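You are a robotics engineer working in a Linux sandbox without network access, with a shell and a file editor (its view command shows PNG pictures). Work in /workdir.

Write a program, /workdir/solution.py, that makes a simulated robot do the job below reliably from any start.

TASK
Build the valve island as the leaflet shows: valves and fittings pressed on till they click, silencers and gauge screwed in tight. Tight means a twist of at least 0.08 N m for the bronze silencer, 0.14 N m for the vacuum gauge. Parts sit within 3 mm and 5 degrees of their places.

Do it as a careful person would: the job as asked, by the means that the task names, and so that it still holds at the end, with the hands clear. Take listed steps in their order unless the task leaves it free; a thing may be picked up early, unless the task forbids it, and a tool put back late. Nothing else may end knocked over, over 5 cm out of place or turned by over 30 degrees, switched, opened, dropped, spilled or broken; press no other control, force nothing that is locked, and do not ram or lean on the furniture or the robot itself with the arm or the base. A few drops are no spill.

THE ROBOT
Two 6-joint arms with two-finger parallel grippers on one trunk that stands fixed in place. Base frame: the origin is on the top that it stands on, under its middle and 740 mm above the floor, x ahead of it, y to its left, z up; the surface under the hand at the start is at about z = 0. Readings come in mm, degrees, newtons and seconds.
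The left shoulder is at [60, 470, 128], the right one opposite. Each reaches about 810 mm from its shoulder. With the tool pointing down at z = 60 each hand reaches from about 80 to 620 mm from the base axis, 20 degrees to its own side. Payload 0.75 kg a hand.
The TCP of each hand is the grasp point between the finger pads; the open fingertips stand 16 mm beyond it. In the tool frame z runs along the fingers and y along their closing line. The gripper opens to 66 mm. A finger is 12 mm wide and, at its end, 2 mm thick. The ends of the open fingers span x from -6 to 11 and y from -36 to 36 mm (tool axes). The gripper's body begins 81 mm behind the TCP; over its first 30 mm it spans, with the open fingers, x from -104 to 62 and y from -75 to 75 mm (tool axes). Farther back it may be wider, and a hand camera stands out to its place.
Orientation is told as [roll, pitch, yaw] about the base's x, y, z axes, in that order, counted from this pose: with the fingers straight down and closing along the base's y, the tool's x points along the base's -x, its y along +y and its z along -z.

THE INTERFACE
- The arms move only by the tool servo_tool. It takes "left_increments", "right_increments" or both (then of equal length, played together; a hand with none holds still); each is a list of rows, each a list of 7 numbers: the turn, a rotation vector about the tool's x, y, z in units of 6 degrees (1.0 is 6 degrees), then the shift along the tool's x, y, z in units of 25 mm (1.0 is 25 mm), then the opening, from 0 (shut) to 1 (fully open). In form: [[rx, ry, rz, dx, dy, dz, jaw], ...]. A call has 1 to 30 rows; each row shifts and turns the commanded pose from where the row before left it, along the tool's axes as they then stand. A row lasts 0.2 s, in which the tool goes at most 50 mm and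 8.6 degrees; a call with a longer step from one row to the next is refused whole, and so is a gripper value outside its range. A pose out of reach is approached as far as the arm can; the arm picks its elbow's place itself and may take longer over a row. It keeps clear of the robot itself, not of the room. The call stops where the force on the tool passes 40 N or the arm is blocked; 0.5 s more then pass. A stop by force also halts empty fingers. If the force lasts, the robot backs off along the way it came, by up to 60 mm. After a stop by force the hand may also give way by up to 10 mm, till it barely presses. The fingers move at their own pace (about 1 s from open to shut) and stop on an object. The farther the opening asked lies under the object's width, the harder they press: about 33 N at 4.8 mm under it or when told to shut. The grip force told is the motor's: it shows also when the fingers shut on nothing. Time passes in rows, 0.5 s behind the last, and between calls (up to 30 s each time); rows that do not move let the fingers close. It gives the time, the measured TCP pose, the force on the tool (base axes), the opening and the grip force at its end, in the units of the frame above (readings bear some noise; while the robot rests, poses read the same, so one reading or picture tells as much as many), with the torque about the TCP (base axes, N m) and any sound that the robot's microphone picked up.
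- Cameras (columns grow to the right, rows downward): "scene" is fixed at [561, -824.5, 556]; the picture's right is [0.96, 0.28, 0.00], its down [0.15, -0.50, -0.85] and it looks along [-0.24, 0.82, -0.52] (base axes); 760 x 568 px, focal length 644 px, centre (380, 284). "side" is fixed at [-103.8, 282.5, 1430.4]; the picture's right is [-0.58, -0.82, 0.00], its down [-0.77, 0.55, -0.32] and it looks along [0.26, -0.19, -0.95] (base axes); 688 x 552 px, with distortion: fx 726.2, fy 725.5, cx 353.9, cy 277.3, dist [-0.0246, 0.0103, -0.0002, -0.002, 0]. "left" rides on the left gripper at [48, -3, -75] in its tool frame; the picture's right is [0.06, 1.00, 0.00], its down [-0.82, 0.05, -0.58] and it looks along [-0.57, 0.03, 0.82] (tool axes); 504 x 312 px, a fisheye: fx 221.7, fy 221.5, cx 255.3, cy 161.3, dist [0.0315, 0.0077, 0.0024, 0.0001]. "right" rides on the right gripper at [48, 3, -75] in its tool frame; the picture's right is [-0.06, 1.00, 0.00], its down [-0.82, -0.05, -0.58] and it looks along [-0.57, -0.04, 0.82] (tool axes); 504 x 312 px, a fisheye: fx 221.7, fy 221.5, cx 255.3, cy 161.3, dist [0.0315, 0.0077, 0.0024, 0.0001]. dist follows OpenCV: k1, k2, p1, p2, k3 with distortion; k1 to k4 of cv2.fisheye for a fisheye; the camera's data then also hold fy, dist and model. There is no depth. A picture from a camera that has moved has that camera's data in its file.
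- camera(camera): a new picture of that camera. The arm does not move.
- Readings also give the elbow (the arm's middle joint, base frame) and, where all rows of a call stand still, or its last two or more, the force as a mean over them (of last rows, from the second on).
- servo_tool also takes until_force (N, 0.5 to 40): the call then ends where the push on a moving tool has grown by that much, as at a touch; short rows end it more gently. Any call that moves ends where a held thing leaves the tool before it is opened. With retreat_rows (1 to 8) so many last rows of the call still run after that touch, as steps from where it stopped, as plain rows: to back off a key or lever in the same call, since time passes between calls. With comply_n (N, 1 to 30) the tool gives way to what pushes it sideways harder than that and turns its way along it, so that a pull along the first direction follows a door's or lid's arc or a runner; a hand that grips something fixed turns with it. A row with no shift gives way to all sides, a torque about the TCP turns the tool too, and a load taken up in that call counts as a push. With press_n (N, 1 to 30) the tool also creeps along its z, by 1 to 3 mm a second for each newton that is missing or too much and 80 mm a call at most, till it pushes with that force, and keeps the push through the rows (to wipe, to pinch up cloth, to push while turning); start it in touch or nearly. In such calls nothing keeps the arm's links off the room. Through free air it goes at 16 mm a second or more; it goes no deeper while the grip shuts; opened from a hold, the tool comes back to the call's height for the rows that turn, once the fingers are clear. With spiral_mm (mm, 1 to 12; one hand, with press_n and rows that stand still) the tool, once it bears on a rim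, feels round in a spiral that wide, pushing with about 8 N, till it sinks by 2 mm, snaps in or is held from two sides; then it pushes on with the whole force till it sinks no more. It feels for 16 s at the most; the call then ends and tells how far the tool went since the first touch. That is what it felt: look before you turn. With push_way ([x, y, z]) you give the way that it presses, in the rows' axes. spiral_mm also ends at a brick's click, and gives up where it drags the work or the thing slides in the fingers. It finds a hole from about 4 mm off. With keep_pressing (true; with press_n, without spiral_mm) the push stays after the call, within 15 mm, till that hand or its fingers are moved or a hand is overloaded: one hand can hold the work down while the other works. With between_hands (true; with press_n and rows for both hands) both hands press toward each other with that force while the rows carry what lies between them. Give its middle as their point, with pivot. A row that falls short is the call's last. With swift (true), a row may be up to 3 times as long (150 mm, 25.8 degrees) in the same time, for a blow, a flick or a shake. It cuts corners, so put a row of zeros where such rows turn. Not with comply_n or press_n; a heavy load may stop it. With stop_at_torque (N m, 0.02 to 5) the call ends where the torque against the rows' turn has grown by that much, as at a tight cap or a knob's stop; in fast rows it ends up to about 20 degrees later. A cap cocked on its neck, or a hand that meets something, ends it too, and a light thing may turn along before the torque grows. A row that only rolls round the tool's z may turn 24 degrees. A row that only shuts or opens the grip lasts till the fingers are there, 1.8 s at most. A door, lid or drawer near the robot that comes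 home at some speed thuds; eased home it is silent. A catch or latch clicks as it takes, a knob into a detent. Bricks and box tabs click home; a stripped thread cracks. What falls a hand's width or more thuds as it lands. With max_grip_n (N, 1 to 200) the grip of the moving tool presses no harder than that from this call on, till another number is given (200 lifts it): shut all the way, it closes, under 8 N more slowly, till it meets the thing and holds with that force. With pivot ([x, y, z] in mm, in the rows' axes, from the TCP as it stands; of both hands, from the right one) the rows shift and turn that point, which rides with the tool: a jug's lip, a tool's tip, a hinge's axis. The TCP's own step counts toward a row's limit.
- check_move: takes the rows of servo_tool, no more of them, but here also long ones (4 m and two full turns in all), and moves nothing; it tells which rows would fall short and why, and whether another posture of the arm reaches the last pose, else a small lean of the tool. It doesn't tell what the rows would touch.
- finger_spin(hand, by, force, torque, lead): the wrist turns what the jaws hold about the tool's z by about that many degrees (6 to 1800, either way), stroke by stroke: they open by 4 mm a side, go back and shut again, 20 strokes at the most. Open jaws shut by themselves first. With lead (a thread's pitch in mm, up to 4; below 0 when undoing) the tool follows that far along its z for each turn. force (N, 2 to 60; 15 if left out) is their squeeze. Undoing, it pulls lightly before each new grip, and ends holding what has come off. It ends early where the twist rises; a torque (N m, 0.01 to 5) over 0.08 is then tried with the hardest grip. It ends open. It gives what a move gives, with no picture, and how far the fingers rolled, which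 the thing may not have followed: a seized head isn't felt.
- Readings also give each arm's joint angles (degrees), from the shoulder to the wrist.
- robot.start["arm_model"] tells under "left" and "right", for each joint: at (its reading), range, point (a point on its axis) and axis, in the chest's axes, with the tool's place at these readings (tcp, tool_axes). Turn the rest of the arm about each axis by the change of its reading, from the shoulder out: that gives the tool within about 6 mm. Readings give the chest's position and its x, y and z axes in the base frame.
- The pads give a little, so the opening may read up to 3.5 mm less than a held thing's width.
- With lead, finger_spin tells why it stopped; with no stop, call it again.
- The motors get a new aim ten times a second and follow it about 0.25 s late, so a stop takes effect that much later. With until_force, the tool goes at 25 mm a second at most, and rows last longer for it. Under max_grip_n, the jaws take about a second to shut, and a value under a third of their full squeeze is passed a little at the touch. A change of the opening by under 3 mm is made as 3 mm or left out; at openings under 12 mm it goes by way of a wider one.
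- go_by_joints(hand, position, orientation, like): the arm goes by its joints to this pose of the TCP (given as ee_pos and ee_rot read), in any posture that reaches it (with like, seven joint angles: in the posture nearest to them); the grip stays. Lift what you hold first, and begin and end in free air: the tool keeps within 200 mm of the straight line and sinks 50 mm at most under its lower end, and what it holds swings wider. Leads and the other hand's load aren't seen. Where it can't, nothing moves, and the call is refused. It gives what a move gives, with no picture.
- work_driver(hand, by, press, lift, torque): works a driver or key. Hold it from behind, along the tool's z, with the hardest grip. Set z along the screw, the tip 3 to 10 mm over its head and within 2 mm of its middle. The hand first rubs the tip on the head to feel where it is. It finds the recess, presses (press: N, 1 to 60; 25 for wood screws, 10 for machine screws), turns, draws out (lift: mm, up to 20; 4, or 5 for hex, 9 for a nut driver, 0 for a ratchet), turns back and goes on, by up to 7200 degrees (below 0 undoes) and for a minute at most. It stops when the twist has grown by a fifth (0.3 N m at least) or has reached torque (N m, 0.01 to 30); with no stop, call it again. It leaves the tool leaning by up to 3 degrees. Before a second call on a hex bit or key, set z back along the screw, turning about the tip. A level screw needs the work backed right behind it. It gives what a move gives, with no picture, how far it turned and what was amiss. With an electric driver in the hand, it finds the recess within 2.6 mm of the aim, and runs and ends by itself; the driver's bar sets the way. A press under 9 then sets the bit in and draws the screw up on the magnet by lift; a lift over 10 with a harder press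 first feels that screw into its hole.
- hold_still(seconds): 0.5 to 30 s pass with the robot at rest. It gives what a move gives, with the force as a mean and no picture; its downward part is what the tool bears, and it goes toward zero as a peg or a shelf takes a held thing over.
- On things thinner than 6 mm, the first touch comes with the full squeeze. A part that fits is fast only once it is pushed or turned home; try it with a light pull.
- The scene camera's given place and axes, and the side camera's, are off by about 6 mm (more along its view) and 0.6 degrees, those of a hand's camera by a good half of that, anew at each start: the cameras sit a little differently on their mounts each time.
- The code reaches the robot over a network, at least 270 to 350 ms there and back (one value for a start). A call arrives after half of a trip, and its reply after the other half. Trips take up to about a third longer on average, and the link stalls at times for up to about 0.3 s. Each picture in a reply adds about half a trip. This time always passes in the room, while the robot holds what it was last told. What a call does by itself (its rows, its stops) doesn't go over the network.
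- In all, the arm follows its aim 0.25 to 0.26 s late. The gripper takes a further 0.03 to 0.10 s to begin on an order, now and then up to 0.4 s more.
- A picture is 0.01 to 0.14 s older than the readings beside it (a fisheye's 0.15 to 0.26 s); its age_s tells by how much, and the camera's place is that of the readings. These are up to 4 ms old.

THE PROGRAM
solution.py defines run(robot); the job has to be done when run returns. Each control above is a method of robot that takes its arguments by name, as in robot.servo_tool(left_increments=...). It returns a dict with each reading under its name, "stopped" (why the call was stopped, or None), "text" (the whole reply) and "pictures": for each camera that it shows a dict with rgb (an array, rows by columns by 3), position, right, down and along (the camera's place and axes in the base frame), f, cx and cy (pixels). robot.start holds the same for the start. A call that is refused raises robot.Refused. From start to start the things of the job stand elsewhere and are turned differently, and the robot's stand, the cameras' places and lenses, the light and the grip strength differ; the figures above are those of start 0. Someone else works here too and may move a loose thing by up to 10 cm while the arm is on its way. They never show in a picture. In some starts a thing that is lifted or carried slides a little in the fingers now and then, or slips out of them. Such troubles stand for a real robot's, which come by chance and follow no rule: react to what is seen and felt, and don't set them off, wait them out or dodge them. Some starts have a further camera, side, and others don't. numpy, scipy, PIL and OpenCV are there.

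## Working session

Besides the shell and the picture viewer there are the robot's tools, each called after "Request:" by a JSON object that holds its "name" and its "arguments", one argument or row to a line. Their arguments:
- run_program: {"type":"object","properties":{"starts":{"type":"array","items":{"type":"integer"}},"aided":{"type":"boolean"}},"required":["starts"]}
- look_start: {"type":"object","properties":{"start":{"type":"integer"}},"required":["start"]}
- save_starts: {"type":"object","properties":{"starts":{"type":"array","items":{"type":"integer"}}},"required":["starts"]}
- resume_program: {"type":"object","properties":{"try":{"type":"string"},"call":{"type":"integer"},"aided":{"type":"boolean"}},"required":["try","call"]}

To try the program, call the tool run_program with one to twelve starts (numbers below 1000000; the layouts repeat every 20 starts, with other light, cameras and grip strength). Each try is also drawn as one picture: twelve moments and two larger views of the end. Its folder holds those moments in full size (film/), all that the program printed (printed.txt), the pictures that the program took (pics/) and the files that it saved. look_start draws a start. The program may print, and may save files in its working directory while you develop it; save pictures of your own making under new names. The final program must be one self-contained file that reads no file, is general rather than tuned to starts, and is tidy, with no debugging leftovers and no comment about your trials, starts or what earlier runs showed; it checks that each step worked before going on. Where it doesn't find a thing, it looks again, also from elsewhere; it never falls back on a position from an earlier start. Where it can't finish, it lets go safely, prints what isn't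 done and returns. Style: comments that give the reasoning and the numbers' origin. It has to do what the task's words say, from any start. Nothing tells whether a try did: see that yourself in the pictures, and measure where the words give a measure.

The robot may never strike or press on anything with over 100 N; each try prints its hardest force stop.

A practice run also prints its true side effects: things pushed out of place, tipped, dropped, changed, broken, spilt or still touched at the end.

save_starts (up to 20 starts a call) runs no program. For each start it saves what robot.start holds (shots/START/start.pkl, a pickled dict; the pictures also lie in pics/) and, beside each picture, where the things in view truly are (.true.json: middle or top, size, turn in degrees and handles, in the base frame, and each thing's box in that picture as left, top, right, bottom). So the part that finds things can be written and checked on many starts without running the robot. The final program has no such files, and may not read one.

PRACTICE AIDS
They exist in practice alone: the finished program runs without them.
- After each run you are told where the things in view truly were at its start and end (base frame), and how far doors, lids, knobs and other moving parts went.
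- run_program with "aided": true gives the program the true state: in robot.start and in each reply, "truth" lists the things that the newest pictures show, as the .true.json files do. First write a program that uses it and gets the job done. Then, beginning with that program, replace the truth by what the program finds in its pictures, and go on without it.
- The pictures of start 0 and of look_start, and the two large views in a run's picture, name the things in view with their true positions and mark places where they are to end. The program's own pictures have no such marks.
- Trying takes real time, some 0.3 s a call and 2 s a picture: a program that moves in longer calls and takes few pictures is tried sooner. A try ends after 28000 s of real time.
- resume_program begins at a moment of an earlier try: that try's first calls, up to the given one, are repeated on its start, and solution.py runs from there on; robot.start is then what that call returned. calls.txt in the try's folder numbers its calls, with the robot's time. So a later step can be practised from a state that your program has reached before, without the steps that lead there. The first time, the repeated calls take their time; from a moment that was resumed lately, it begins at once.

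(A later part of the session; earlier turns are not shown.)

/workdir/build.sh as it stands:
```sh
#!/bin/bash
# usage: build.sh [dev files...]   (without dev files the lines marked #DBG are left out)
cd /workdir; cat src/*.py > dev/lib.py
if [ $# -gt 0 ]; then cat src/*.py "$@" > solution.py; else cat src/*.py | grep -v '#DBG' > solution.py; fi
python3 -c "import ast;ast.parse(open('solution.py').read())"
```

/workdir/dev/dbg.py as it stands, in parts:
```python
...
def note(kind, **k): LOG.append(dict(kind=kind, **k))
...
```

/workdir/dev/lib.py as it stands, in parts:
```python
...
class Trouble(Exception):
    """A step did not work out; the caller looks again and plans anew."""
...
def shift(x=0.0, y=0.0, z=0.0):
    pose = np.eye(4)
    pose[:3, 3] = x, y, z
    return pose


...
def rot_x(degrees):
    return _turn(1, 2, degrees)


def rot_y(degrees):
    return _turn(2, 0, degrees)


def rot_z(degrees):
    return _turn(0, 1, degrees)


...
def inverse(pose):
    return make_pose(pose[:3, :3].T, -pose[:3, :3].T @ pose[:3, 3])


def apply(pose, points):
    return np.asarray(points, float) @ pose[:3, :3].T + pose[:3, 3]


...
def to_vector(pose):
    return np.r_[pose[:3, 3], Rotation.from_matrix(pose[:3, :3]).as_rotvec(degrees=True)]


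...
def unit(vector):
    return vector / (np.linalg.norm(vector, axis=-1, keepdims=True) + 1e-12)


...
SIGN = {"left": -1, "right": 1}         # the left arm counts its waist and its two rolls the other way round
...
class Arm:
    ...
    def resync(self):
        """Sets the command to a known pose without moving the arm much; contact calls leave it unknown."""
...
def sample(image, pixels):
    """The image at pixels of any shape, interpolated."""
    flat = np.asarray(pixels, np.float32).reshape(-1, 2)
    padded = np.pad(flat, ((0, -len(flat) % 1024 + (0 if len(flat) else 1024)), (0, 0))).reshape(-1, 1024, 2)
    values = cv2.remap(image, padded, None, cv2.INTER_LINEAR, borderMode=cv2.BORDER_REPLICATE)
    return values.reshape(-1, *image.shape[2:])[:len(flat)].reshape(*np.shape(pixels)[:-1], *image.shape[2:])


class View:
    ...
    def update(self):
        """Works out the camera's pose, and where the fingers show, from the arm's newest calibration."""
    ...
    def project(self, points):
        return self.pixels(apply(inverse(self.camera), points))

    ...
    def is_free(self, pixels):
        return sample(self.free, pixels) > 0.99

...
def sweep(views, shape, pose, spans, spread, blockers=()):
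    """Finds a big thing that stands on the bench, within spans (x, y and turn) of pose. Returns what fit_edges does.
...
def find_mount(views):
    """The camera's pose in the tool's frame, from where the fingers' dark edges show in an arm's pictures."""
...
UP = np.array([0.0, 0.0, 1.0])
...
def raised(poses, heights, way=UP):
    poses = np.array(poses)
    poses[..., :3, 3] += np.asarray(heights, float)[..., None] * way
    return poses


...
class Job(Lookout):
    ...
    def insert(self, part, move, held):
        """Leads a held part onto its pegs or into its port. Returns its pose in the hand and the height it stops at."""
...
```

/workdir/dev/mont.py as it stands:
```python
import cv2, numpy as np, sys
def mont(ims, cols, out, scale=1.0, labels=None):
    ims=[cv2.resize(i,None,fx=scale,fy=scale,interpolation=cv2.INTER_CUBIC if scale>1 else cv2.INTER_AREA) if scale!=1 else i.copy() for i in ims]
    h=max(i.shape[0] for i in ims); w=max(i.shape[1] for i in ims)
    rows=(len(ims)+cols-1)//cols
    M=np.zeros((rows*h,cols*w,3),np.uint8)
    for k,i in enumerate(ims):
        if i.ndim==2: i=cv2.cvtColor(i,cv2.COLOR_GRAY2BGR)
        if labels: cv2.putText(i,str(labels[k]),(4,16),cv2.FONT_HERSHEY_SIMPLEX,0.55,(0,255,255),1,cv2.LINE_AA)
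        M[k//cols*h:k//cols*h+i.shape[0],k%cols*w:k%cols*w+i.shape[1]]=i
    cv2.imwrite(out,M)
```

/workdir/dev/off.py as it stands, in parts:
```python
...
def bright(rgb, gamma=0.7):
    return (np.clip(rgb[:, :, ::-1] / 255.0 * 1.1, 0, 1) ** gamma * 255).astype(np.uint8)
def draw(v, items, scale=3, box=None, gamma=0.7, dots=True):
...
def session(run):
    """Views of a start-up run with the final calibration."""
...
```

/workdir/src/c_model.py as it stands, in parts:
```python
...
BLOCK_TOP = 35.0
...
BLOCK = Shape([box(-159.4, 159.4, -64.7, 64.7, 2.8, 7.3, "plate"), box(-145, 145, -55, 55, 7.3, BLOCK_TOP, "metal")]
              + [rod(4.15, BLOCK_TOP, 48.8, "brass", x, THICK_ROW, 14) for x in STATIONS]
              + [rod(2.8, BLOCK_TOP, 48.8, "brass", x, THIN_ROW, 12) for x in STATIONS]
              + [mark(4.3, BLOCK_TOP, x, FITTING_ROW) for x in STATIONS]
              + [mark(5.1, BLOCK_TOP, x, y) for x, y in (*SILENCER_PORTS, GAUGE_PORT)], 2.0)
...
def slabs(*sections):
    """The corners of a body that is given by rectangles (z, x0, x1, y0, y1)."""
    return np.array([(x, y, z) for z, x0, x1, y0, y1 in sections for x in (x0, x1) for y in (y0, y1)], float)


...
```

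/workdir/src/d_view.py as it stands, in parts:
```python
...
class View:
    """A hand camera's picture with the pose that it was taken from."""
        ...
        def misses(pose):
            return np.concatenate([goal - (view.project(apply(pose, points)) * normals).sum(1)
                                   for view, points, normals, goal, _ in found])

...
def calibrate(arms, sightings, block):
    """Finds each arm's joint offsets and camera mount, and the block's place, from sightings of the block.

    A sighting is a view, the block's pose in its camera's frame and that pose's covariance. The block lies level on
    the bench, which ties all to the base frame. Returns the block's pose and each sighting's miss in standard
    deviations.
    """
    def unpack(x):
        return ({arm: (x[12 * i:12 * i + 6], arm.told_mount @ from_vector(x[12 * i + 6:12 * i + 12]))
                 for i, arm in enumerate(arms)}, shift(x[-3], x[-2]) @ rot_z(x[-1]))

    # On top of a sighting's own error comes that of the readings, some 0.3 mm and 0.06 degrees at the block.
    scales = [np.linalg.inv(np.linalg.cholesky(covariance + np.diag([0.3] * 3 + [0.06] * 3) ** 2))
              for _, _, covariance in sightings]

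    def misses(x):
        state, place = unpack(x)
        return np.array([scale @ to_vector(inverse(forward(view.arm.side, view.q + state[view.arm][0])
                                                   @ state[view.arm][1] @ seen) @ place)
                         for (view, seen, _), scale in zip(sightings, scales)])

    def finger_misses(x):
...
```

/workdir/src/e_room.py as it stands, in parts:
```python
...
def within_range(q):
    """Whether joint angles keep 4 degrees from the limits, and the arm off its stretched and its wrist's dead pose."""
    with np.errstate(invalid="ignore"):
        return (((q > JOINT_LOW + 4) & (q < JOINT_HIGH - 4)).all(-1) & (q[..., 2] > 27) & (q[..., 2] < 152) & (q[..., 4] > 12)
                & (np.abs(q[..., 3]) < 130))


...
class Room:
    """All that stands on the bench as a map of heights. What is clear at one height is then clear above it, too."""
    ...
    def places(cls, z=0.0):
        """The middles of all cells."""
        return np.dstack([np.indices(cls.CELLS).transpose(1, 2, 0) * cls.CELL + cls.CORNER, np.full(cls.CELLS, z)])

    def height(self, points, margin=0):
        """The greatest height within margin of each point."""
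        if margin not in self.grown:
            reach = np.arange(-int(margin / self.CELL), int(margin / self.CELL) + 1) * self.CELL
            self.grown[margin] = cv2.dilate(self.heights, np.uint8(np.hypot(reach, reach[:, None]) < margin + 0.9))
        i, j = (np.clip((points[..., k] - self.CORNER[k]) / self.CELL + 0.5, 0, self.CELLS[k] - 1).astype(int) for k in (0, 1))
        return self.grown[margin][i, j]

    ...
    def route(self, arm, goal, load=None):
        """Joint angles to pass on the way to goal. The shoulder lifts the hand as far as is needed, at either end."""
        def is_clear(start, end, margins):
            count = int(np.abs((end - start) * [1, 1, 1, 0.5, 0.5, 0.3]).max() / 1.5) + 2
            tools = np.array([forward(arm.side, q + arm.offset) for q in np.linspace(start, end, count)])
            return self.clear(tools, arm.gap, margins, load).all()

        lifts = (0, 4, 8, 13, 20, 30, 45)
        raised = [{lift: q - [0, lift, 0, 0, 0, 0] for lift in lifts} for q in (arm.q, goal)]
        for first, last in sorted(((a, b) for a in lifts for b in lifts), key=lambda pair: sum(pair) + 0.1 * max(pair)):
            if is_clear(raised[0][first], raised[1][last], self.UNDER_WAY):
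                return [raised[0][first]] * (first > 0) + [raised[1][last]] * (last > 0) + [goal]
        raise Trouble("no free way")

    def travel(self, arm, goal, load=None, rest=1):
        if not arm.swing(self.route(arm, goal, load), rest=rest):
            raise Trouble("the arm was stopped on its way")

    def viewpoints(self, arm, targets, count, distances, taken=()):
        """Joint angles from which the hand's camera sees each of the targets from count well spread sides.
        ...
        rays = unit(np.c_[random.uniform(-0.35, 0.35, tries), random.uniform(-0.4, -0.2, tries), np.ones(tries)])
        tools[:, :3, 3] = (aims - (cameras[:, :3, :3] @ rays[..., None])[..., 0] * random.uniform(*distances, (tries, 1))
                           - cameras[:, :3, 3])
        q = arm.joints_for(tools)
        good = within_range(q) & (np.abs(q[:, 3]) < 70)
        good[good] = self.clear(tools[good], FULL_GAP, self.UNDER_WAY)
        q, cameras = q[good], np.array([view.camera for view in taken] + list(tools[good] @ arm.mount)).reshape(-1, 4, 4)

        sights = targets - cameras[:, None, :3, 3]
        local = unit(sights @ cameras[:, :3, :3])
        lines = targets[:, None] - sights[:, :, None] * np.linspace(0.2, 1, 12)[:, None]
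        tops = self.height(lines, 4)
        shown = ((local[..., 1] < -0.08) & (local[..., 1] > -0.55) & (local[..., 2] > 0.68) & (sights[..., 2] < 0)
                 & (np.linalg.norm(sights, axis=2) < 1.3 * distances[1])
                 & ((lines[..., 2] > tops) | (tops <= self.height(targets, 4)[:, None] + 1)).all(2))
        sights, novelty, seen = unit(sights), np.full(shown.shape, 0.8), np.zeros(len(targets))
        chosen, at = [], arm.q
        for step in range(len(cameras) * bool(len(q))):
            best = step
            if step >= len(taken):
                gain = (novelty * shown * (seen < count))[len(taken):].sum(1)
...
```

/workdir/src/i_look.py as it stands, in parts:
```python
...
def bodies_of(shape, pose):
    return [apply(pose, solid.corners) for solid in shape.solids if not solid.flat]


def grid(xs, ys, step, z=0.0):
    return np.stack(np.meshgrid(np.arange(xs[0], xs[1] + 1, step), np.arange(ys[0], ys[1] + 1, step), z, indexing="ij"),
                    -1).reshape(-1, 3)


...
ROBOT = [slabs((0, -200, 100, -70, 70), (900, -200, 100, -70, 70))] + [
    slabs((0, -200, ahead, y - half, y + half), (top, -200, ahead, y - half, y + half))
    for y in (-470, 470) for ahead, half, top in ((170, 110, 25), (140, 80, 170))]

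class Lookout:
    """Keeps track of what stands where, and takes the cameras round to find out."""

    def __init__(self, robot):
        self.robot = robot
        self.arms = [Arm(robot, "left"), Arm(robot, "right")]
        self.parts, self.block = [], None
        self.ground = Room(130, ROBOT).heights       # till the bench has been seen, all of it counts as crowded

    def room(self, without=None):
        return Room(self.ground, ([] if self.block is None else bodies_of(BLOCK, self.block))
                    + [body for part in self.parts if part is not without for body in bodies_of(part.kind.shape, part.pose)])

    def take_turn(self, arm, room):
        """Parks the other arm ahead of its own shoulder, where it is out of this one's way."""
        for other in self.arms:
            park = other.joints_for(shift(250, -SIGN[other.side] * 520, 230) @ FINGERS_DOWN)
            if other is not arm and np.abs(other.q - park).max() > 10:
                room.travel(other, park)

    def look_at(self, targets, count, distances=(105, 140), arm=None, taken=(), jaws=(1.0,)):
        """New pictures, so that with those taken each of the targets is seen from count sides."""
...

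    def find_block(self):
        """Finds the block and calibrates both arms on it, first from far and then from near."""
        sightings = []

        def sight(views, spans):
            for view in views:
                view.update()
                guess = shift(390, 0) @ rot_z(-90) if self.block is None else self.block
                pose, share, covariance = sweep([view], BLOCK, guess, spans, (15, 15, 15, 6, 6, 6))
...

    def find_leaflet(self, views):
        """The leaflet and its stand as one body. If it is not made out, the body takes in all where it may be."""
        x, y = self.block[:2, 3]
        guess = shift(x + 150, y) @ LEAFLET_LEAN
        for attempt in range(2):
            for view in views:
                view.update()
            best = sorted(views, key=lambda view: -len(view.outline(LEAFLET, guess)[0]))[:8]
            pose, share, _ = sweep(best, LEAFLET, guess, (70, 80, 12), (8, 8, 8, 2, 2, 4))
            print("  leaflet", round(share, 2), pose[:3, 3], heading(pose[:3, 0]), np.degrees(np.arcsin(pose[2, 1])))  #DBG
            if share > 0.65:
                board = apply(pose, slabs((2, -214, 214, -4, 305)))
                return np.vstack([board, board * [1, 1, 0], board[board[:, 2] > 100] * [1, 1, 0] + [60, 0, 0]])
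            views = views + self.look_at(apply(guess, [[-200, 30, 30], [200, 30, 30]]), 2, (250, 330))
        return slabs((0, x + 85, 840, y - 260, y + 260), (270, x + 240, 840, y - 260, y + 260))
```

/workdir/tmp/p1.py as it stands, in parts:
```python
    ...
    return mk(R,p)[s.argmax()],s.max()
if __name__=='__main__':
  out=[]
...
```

View /workdir/tmp/a.png

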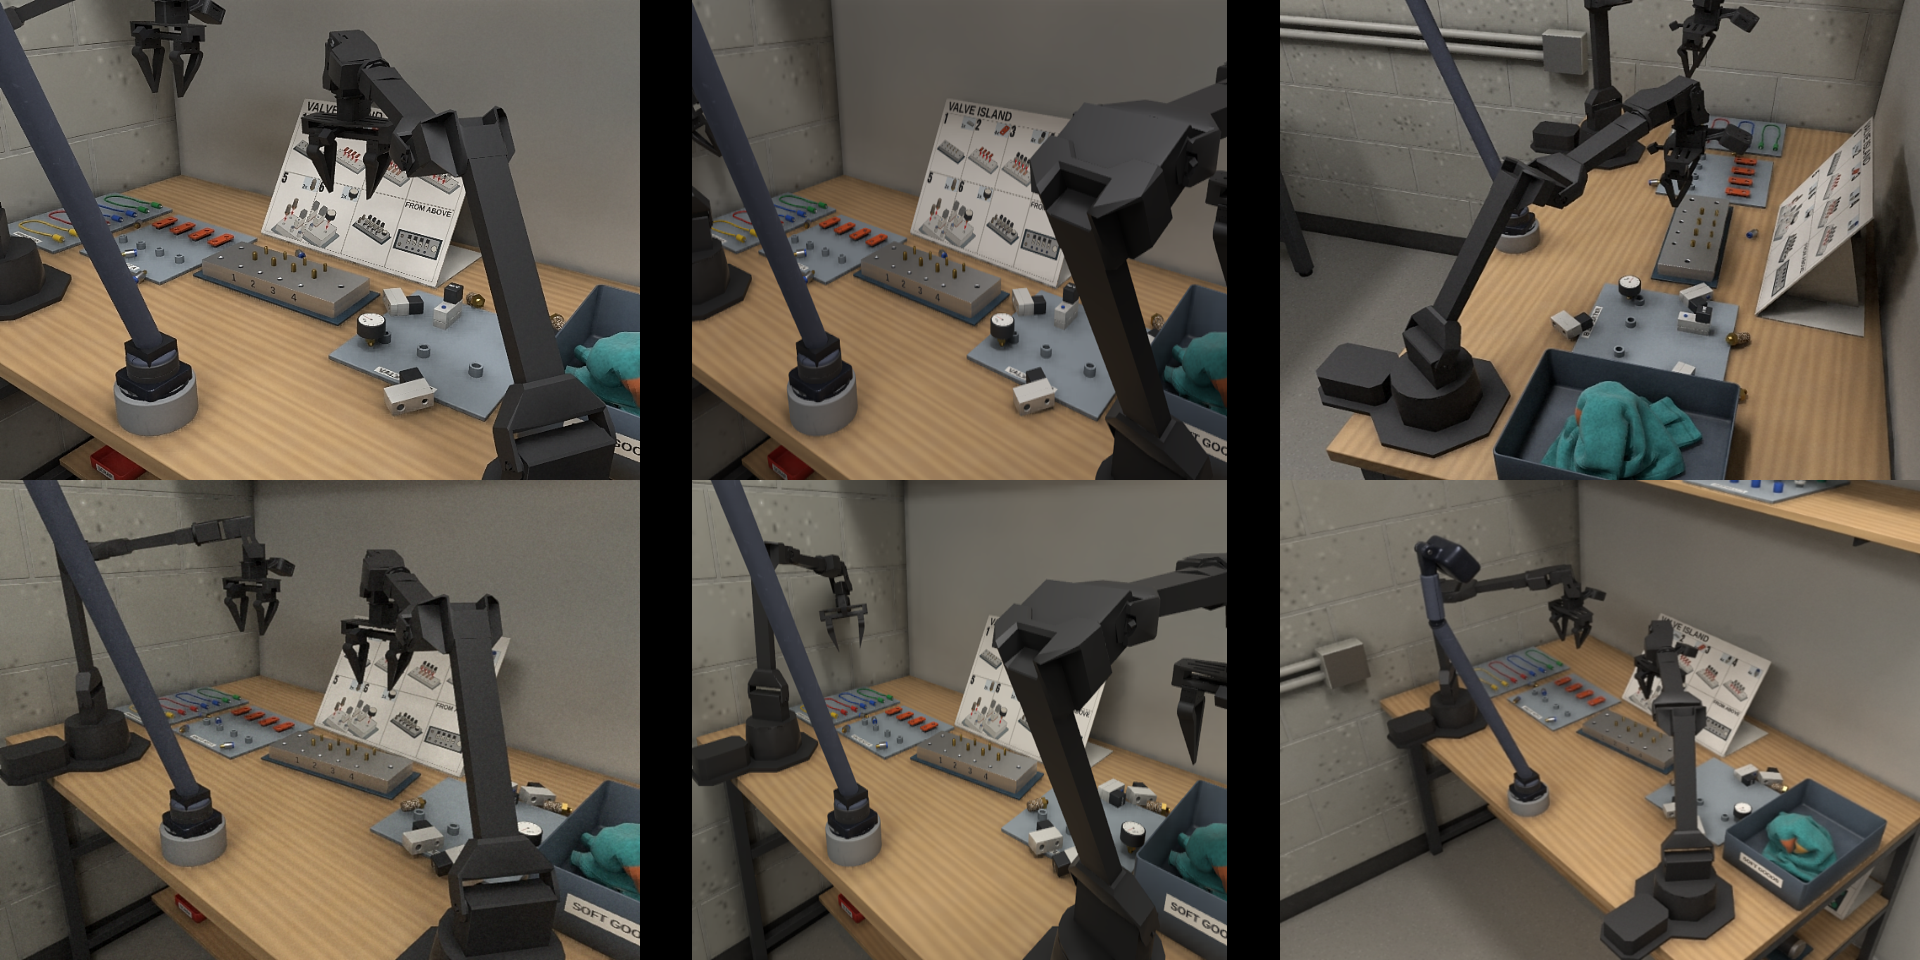

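```bash
cd /workdir && cat > tmp/o2.py <<'EOF'
import sys; sys.path.insert(0,'dev')
from off import *
def mosaic(V,P,n,power=6):
    acc=np.zeros(P.shape[:2]+(3,)); W=np.zeros(P.shape[:2])+1e-60
    for v in V:
        d=P-v.camera[:3,3]; r=np.linalg.norm(d,axis=2); px=v.project(P); w=(np.clip(-d@n/r,0,1)/r*100)**power*v.is_free(px)*(d@v.camera[:3,2]>0)
        acc+=w[...,None]*sample(v.image,px); W+=w
    return bright(acc/W[...,None],0.8)
if __name__=='__main__':
  ims=[]
  for run in sys.argv[1:]:
    V,block,arms,truth=session(run); s=2.0
    X,Y=np.meshgrid(np.arange(820,-100,-s),np.arange(950,-950,-s),indexing='ij')
    im=mosaic(V,np.dstack([X,Y,0*X]),UP,10)
    for x in range(0,820,100): cv2.putText(im,str(x),(2,int((820-x)/s)),0,.4,(0,255,0))
    for y in range(-900,950,100):
        cv2.putText(im,str(y),(int((950-y)/s)-10,12),0,.4,(0,255,0))
        for x in range(0,820,100): cv2.circle(im,(int((950-y)/s),int((820-x)/s)),1,(0,255,0),-1)
    cv2.putText(im,run,(400,450),0,.6,(0,255,255)); ims.append(im)
  mont(ims,2,'tmp/a.png')
EOF
python3 tmp/o2.py 014_start29 014_start30 014_start21 014_start22 014_start25 013_start15
```

```text
(no output)
```

View /workdir/tmp/a.png

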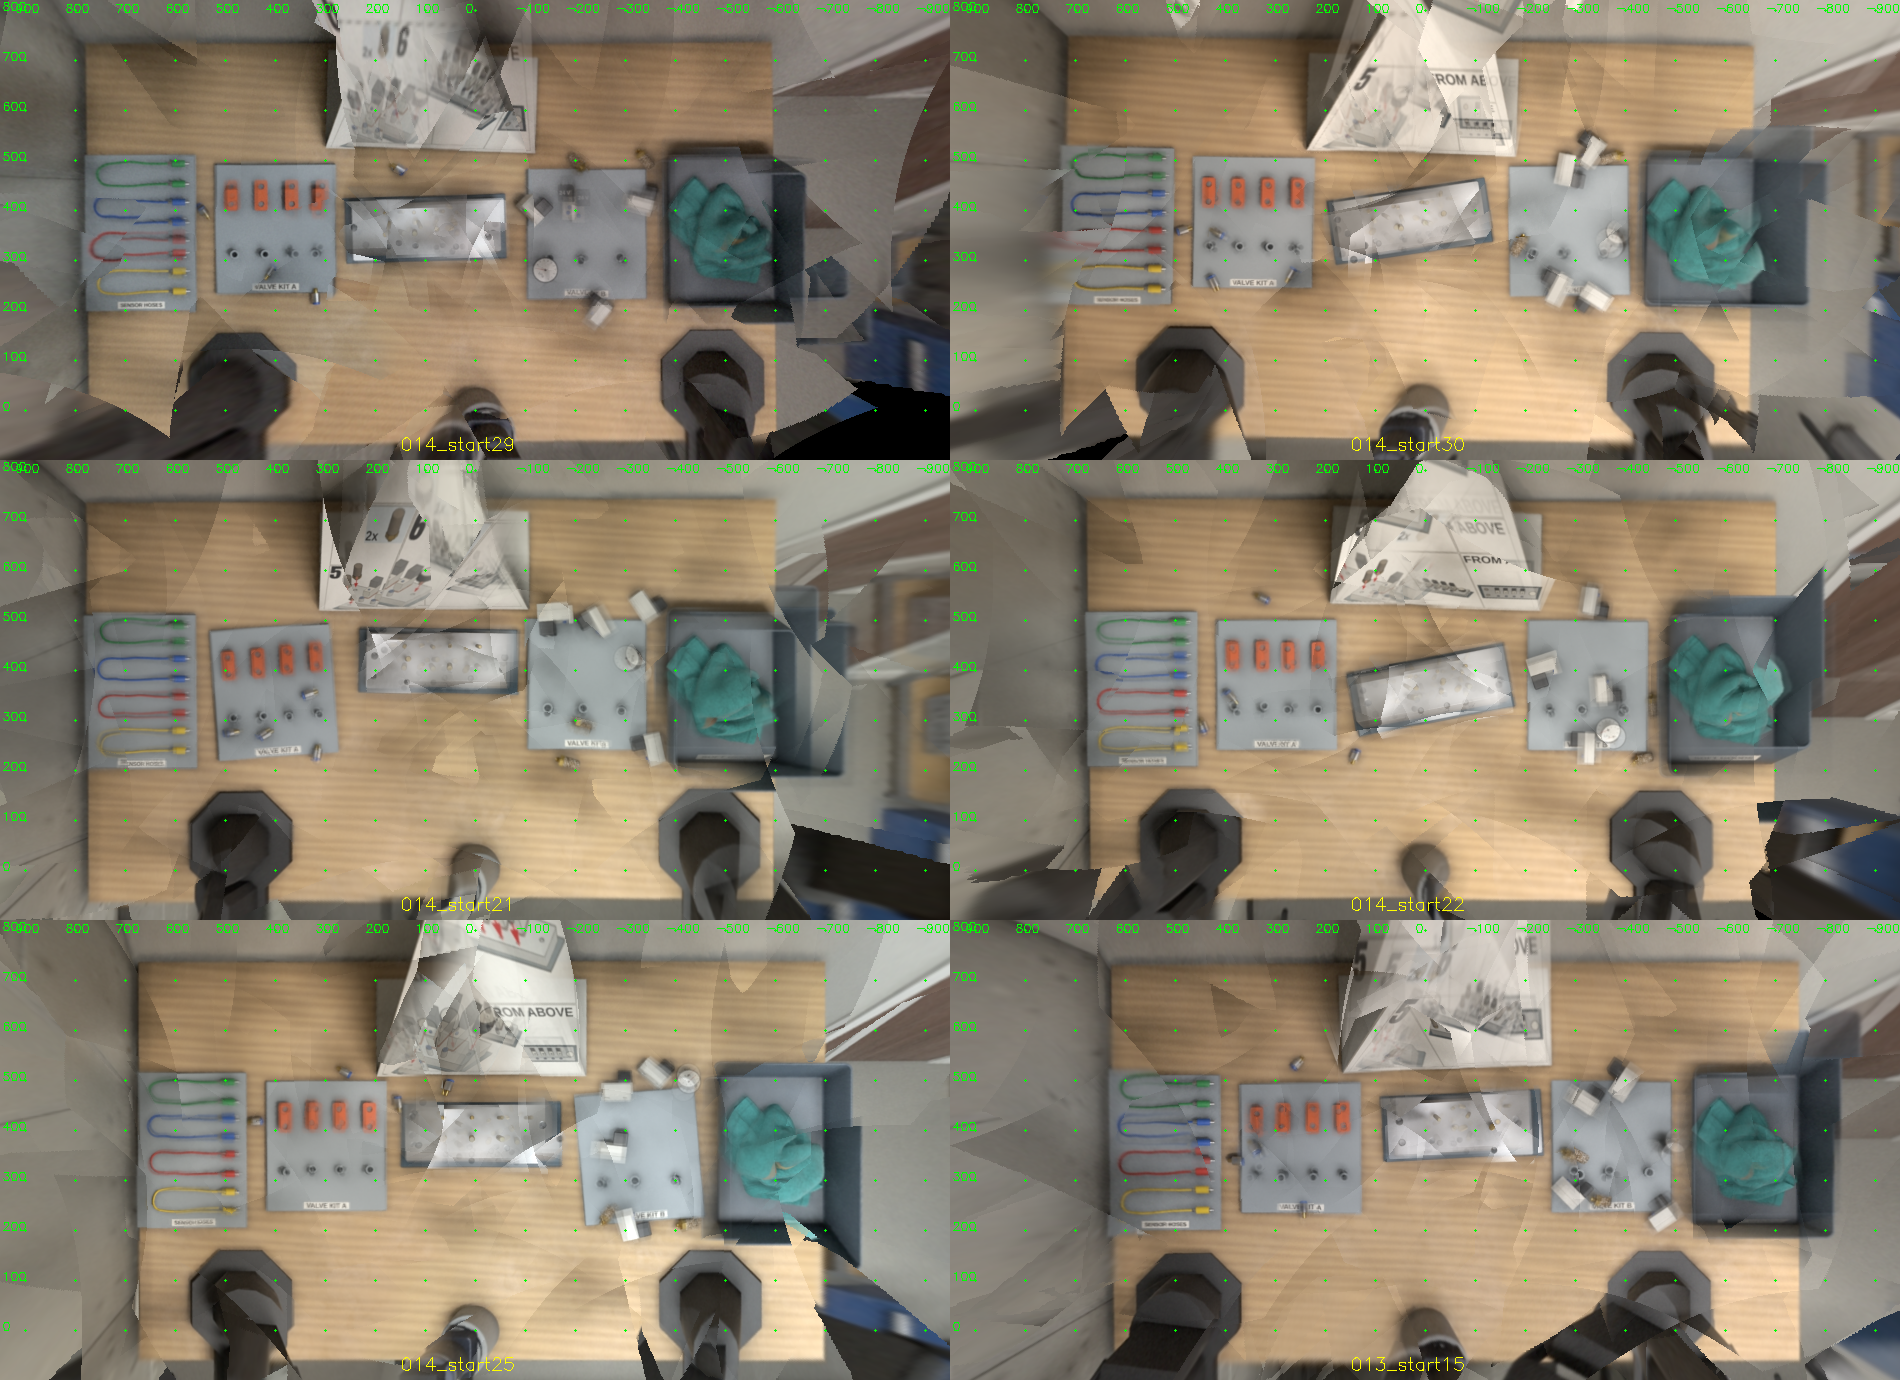

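```bash
cd /workdir
python3 - <<'EOF'
import sys; sys.path.insert(0,'dev')
from off import *
V,block,arms,truth=session('014_start27')
C=[v for v in V if v.stage=='cal' and v.arm.side=='right']
for v in C: v.arm.offset,v.arm.mount=v.entry['offset'],v.entry['mount']; v.update()
mont([draw(v,[(BLOCK,block)],1.2) for v in C[:6]],3,'tmp/a.png')
print(to_vector(inverse(C[0].arm.told_mount)@find_mount(C)), [e['offset'] for e in (C[0].entry,C[3].entry)])
for v in C[:5]:
    v.arm.offset,v.arm.mount=np.zeros(6),v.arm.told_mount; v.update()
    p,sh,_=sweep([v],BLOCK,shift(390,88)@rot_z(-90),(50,50,10),(15,15,15,6,6,6)); print(sh,to_vector(inverse(shift(390,88)@rot_z(-90))@p))
EOF
```

```text
[-2.2   0.71  2.11  0.1   0.21  0.24] [array([-2.52,  2.59,  0.95,  7.71, -5.08, -4.06]), array([-2.17,  2.44,  0.9 ,  7.6 , -4.84, -3.61])]
0.3464370369911194 [-56.78 -19.82  -4.85   3.16   1.26   4.22]
0.8777422308921814 [17.17 22.84 10.3   4.62 -2.07 -2.17]
0.8728345036506653 [10.76 16.2   6.56  4.19 -2.59 -1.6 ]
0.5458865761756897 [ 9.06  4.46 -1.97 -1.55  1.53 -0.39]
0.8987239003181458 [10.6  16.68  4.71  3.24 -2.39 -1.65]
```

View /workdir/tmp/a.png

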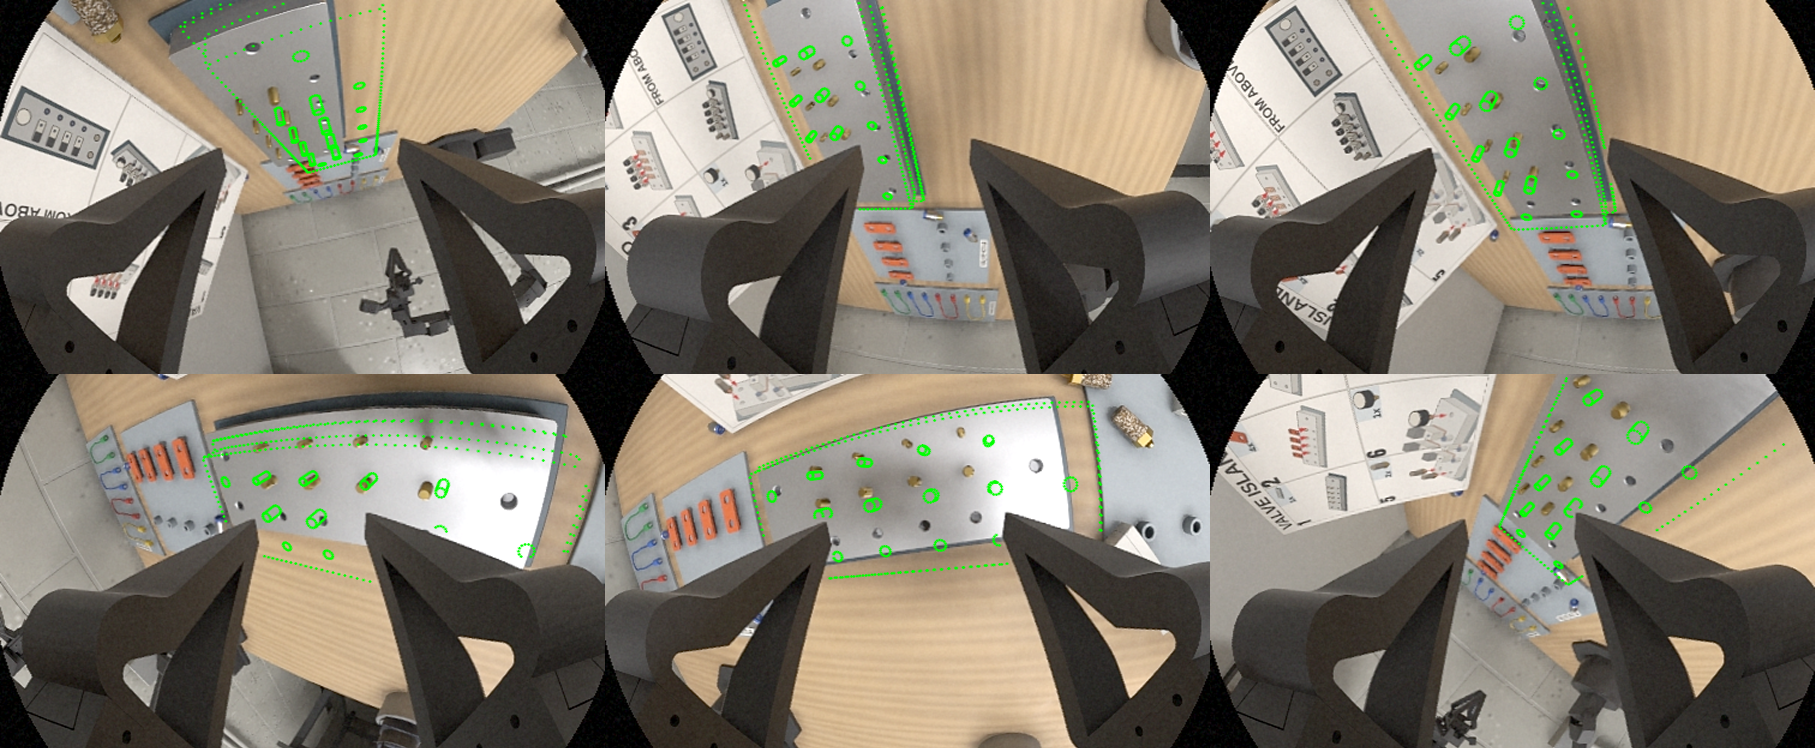

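```bash
cd /workdir && python3 - <<'EOF'
s=open('src/e_room.py').read()
s=s.replace('''        sights = targets - cameras[:, None, :3, 3]
        local = unit(sights @ cameras[:, :3, :3])''','''        sights = targets - cameras[:, None, :3, 3]
        local = unit(sights @ cameras[:, :3, :3])''')
s=s.replace("& (local[..., 2] > 0.68) & (sights[..., 2] < 0)","& (local[..., 2] > 0.68) & (unit(sights)[..., 2] < -0.6)")
s=s.replace('''                return [raised[0][first]] * (first > 0) + [raised[1][last]] * (last > 0) + [goal]
        raise Trouble("no free way")''','''                return [raised[0][first]] * (first > 0) + [raised[1][last]] * (last > 0) + [goal]
        # Lifting is no help against a wall, so there the way leads round by some posture to the side.
        postures = (arm.q + goal) / 2 + np.random.default_rng(0).normal([0, -15, 0, 0, 0, 0], [20, 15, 20, 20, 15, 50], (300, 6))
        postures = postures[within_range(postures)]
        for posture in postures[np.argsort(np.abs(postures - arm.q).sum(1) + np.abs(postures - goal).sum(1))]:
            if is_clear(arm.q, posture, self.HOVER) and is_clear(posture, goal, self.HOVER):
                return [posture, goal]
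        raise Trouble("no free way")''')
open('src/e_room.py','w').write(s)

s=open('src/i_look.py').read()
a=s.index('    def find_block'); b=s.index('    def find_leaflet')
s=s[:a]+'''    def sight_block(self, views, spans):
        """Looks for the block in each picture that has not shown it yet, and calibrates the arms on all sightings."""
        guess = shift(390, 0) @ rot_z(-90) if self.block is None else self.block
        for view in views:
            view.update()
            # A camera that is not calibrated yet sees the bench as sloping, by up to 6 degrees.
            for slope in () if view in self.sightings else (np.eye(4), rot_x(4), rot_x(-4), rot_y(4), rot_y(-4)):
                pose, share, covariance = sweep([view], BLOCK, guess @ slope, spans, (15, 15, 15, 6, 6, 6))
                print("  sight", view.arm.side, round(share, 2), to_vector(inverse(guess) @ pose))  #DBG
                if share > 0.64:
                    self.sightings[view] = inverse(view.camera) @ pose, covariance
                    self.block = pose if self.block is None else self.block
                    break
        while self.sightings:
            self.block, misses = calibrate(self.arms, self.sightings, self.block)
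            print("  calibrated", to_vector(self.block), misses)  #DBG
            if misses.max() < 3:
                break
            del self.sightings[list(self.sightings)[misses.argmax()]]

    def find_block(self):
        """Finds the block and calibrates both arms on it, first from far and then from near. Returns the pictures."""
        anywhere = (150, 250, 30)
        self.sight_block([View(self.robot.start["pictures"][arm.side], arm) for arm in self.arms], anywhere)
        for arm in self.arms:
            arm.resync()
        for arm in self.arms:
            if self.block is None:
                self.sight_block(self.look_at(grid((330, 430), (-150, 150), 100), 2, (300, 350), arm), anywhere)
        if self.block is None:
            raise Trouble("the manifold block is not to be seen")
        # Beside the block lie only parts, 62 mm high at the most.
        near = (np.abs(Room.places() - self.block[:3, 3])[..., :2] < [150, 330]).all(-1)
        self.ground = Room(np.where(near, 65, self.ground), [self.behind_block(), *walls(690, self.block[1, 3] + 610)]).heights
        ends = apply(self.block, [[-130, 0, BLOCK_TOP], [0, 0, BLOCK_TOP], [130, 0, BLOCK_TOP]])
        for arm in self.arms:
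            views = []
            for targets, count, distances in ((ends, 2, (240, 300)), (ends[1], 9, (140, 220)), (ends, 8, (160, 260))):
                if sum(view.arm is arm for view in self.sightings) < 9:
                    # Where the fingers show at two openings tells where the camera sits.
                    views += self.look_at(targets, count, distances, arm, jaws=(1.0, 0.6))
                    arm.finger_mount = find_mount(views)
                    self.sight_block(views, (40, 40, 8) if count == 2 else (20, 20, 4))
            if sum(view.arm is arm for view in self.sightings) < 6:
                raise Trouble("the %s arm can't be calibrated" % arm.side)
        return list(self.sightings)

    def behind_block(self):
        """A body that takes in all places where the leaflet may lean, behind the block."""
        x, y = self.block[:2, 3]
        return slabs((0, x + 85, 840, y - 260, y + 260), (270, x + 240, 840, y - 260, y + 260))

'''+s[b:]
s=s.replace("        return slabs((0, x + 85, 840, y - 260, y + 260), (270, x + 240, 840, y - 260, y + 260))\n","        return self.behind_block()\n",2).replace('''        x, y = self.block[:2, 3]
        return self.behind_block()''','''        x, y = self.block[:2, 3]
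        return slabs((0, x + 85, 840, y - 260, y + 260), (270, x + 240, 840, y - 260, y + 260))''')
s=s.replace("self.parts, self.block = [], None","self.parts, self.block, self.sightings = [], None, {}")
s=s.replace('''class Lookout:''','''def walls(ahead, left):
    """The bench stands in a corner. Till they are seen, the walls are taken to be 50 mm nearer than they should be."""
    return [slabs((0, ahead, 840, -1000, 1000), (900, ahead, 840, -1000, 1000)),
            slabs((0, -200, 840, left, 1000), (900, -200, 840, left, 1000))]


class Lookout:''')
s=s.replace("shift(250, -SIGN[other.side] * 520, 230)","shift(260, -SIGN[other.side] * 460, 230)")
open('src/i_look.py','w').write(s)
s=open('src/d_view.py').read()
s=s.replace('''    A sighting is a view, the block's pose in its camera's frame and that pose's covariance. The block lies level on
    the bench, which ties all to the base frame. Returns the block's pose and each sighting's miss in standard
    deviations.''','''    sightings has for each view the block's pose in its camera's frame and that pose's covariance. The block lies level
    on the bench, which ties all to the base frame. Returns the block's pose and each sighting's miss in standard
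    deviations.''')
s=s.replace("for _, _, covariance in sightings]","for _, covariance in sightings.values()]").replace("for (view, seen, _), scale in zip(sightings, scales)])","for (view, (seen, _)), scale in zip(sightings.items(), scales)])")
open('src/d_view.py','w').write(s)
EOF
cat > dev/e8.py <<'EOF'
def run2(robot):
    job = Job(robot); views = job.find_block(); y = job.block[1, 3]
    leaflet = job.find_leaflet(views)
    note('cal', block=job.block, arms={a.side: (a.offset, a.mount, a.finger_mount) for a in job.arms}, leaflet=leaflet)
    print('clock', job.arms[1].reply['clock'], time.process_time())
    job.ground = Room(130, ROBOT + [leaflet, *walls(690, y + 610)]).heights
    for arm in job.arms[::-1]:
        s = -SIGN[arm.side]
        t = grid((150, 670), sorted((y + s * 20, y + s * 540)), 40, 15.0)
        t = t[(job.room().height(t) < 131) & (Room(0, ROBOT + [leaflet] + bodies_of(BLOCK, job.block)).height(t) < 1)]
        t0 = time.process_time(); v = job.look_at(t, 3, (190, 250), arm, views); views += v
        print(arm.side, len(t), len(v), arm.reply['clock'], time.process_time() - t0)
EOF
./build.sh dev/dbg.py dev/e8.py
```

```text
(no output)
```

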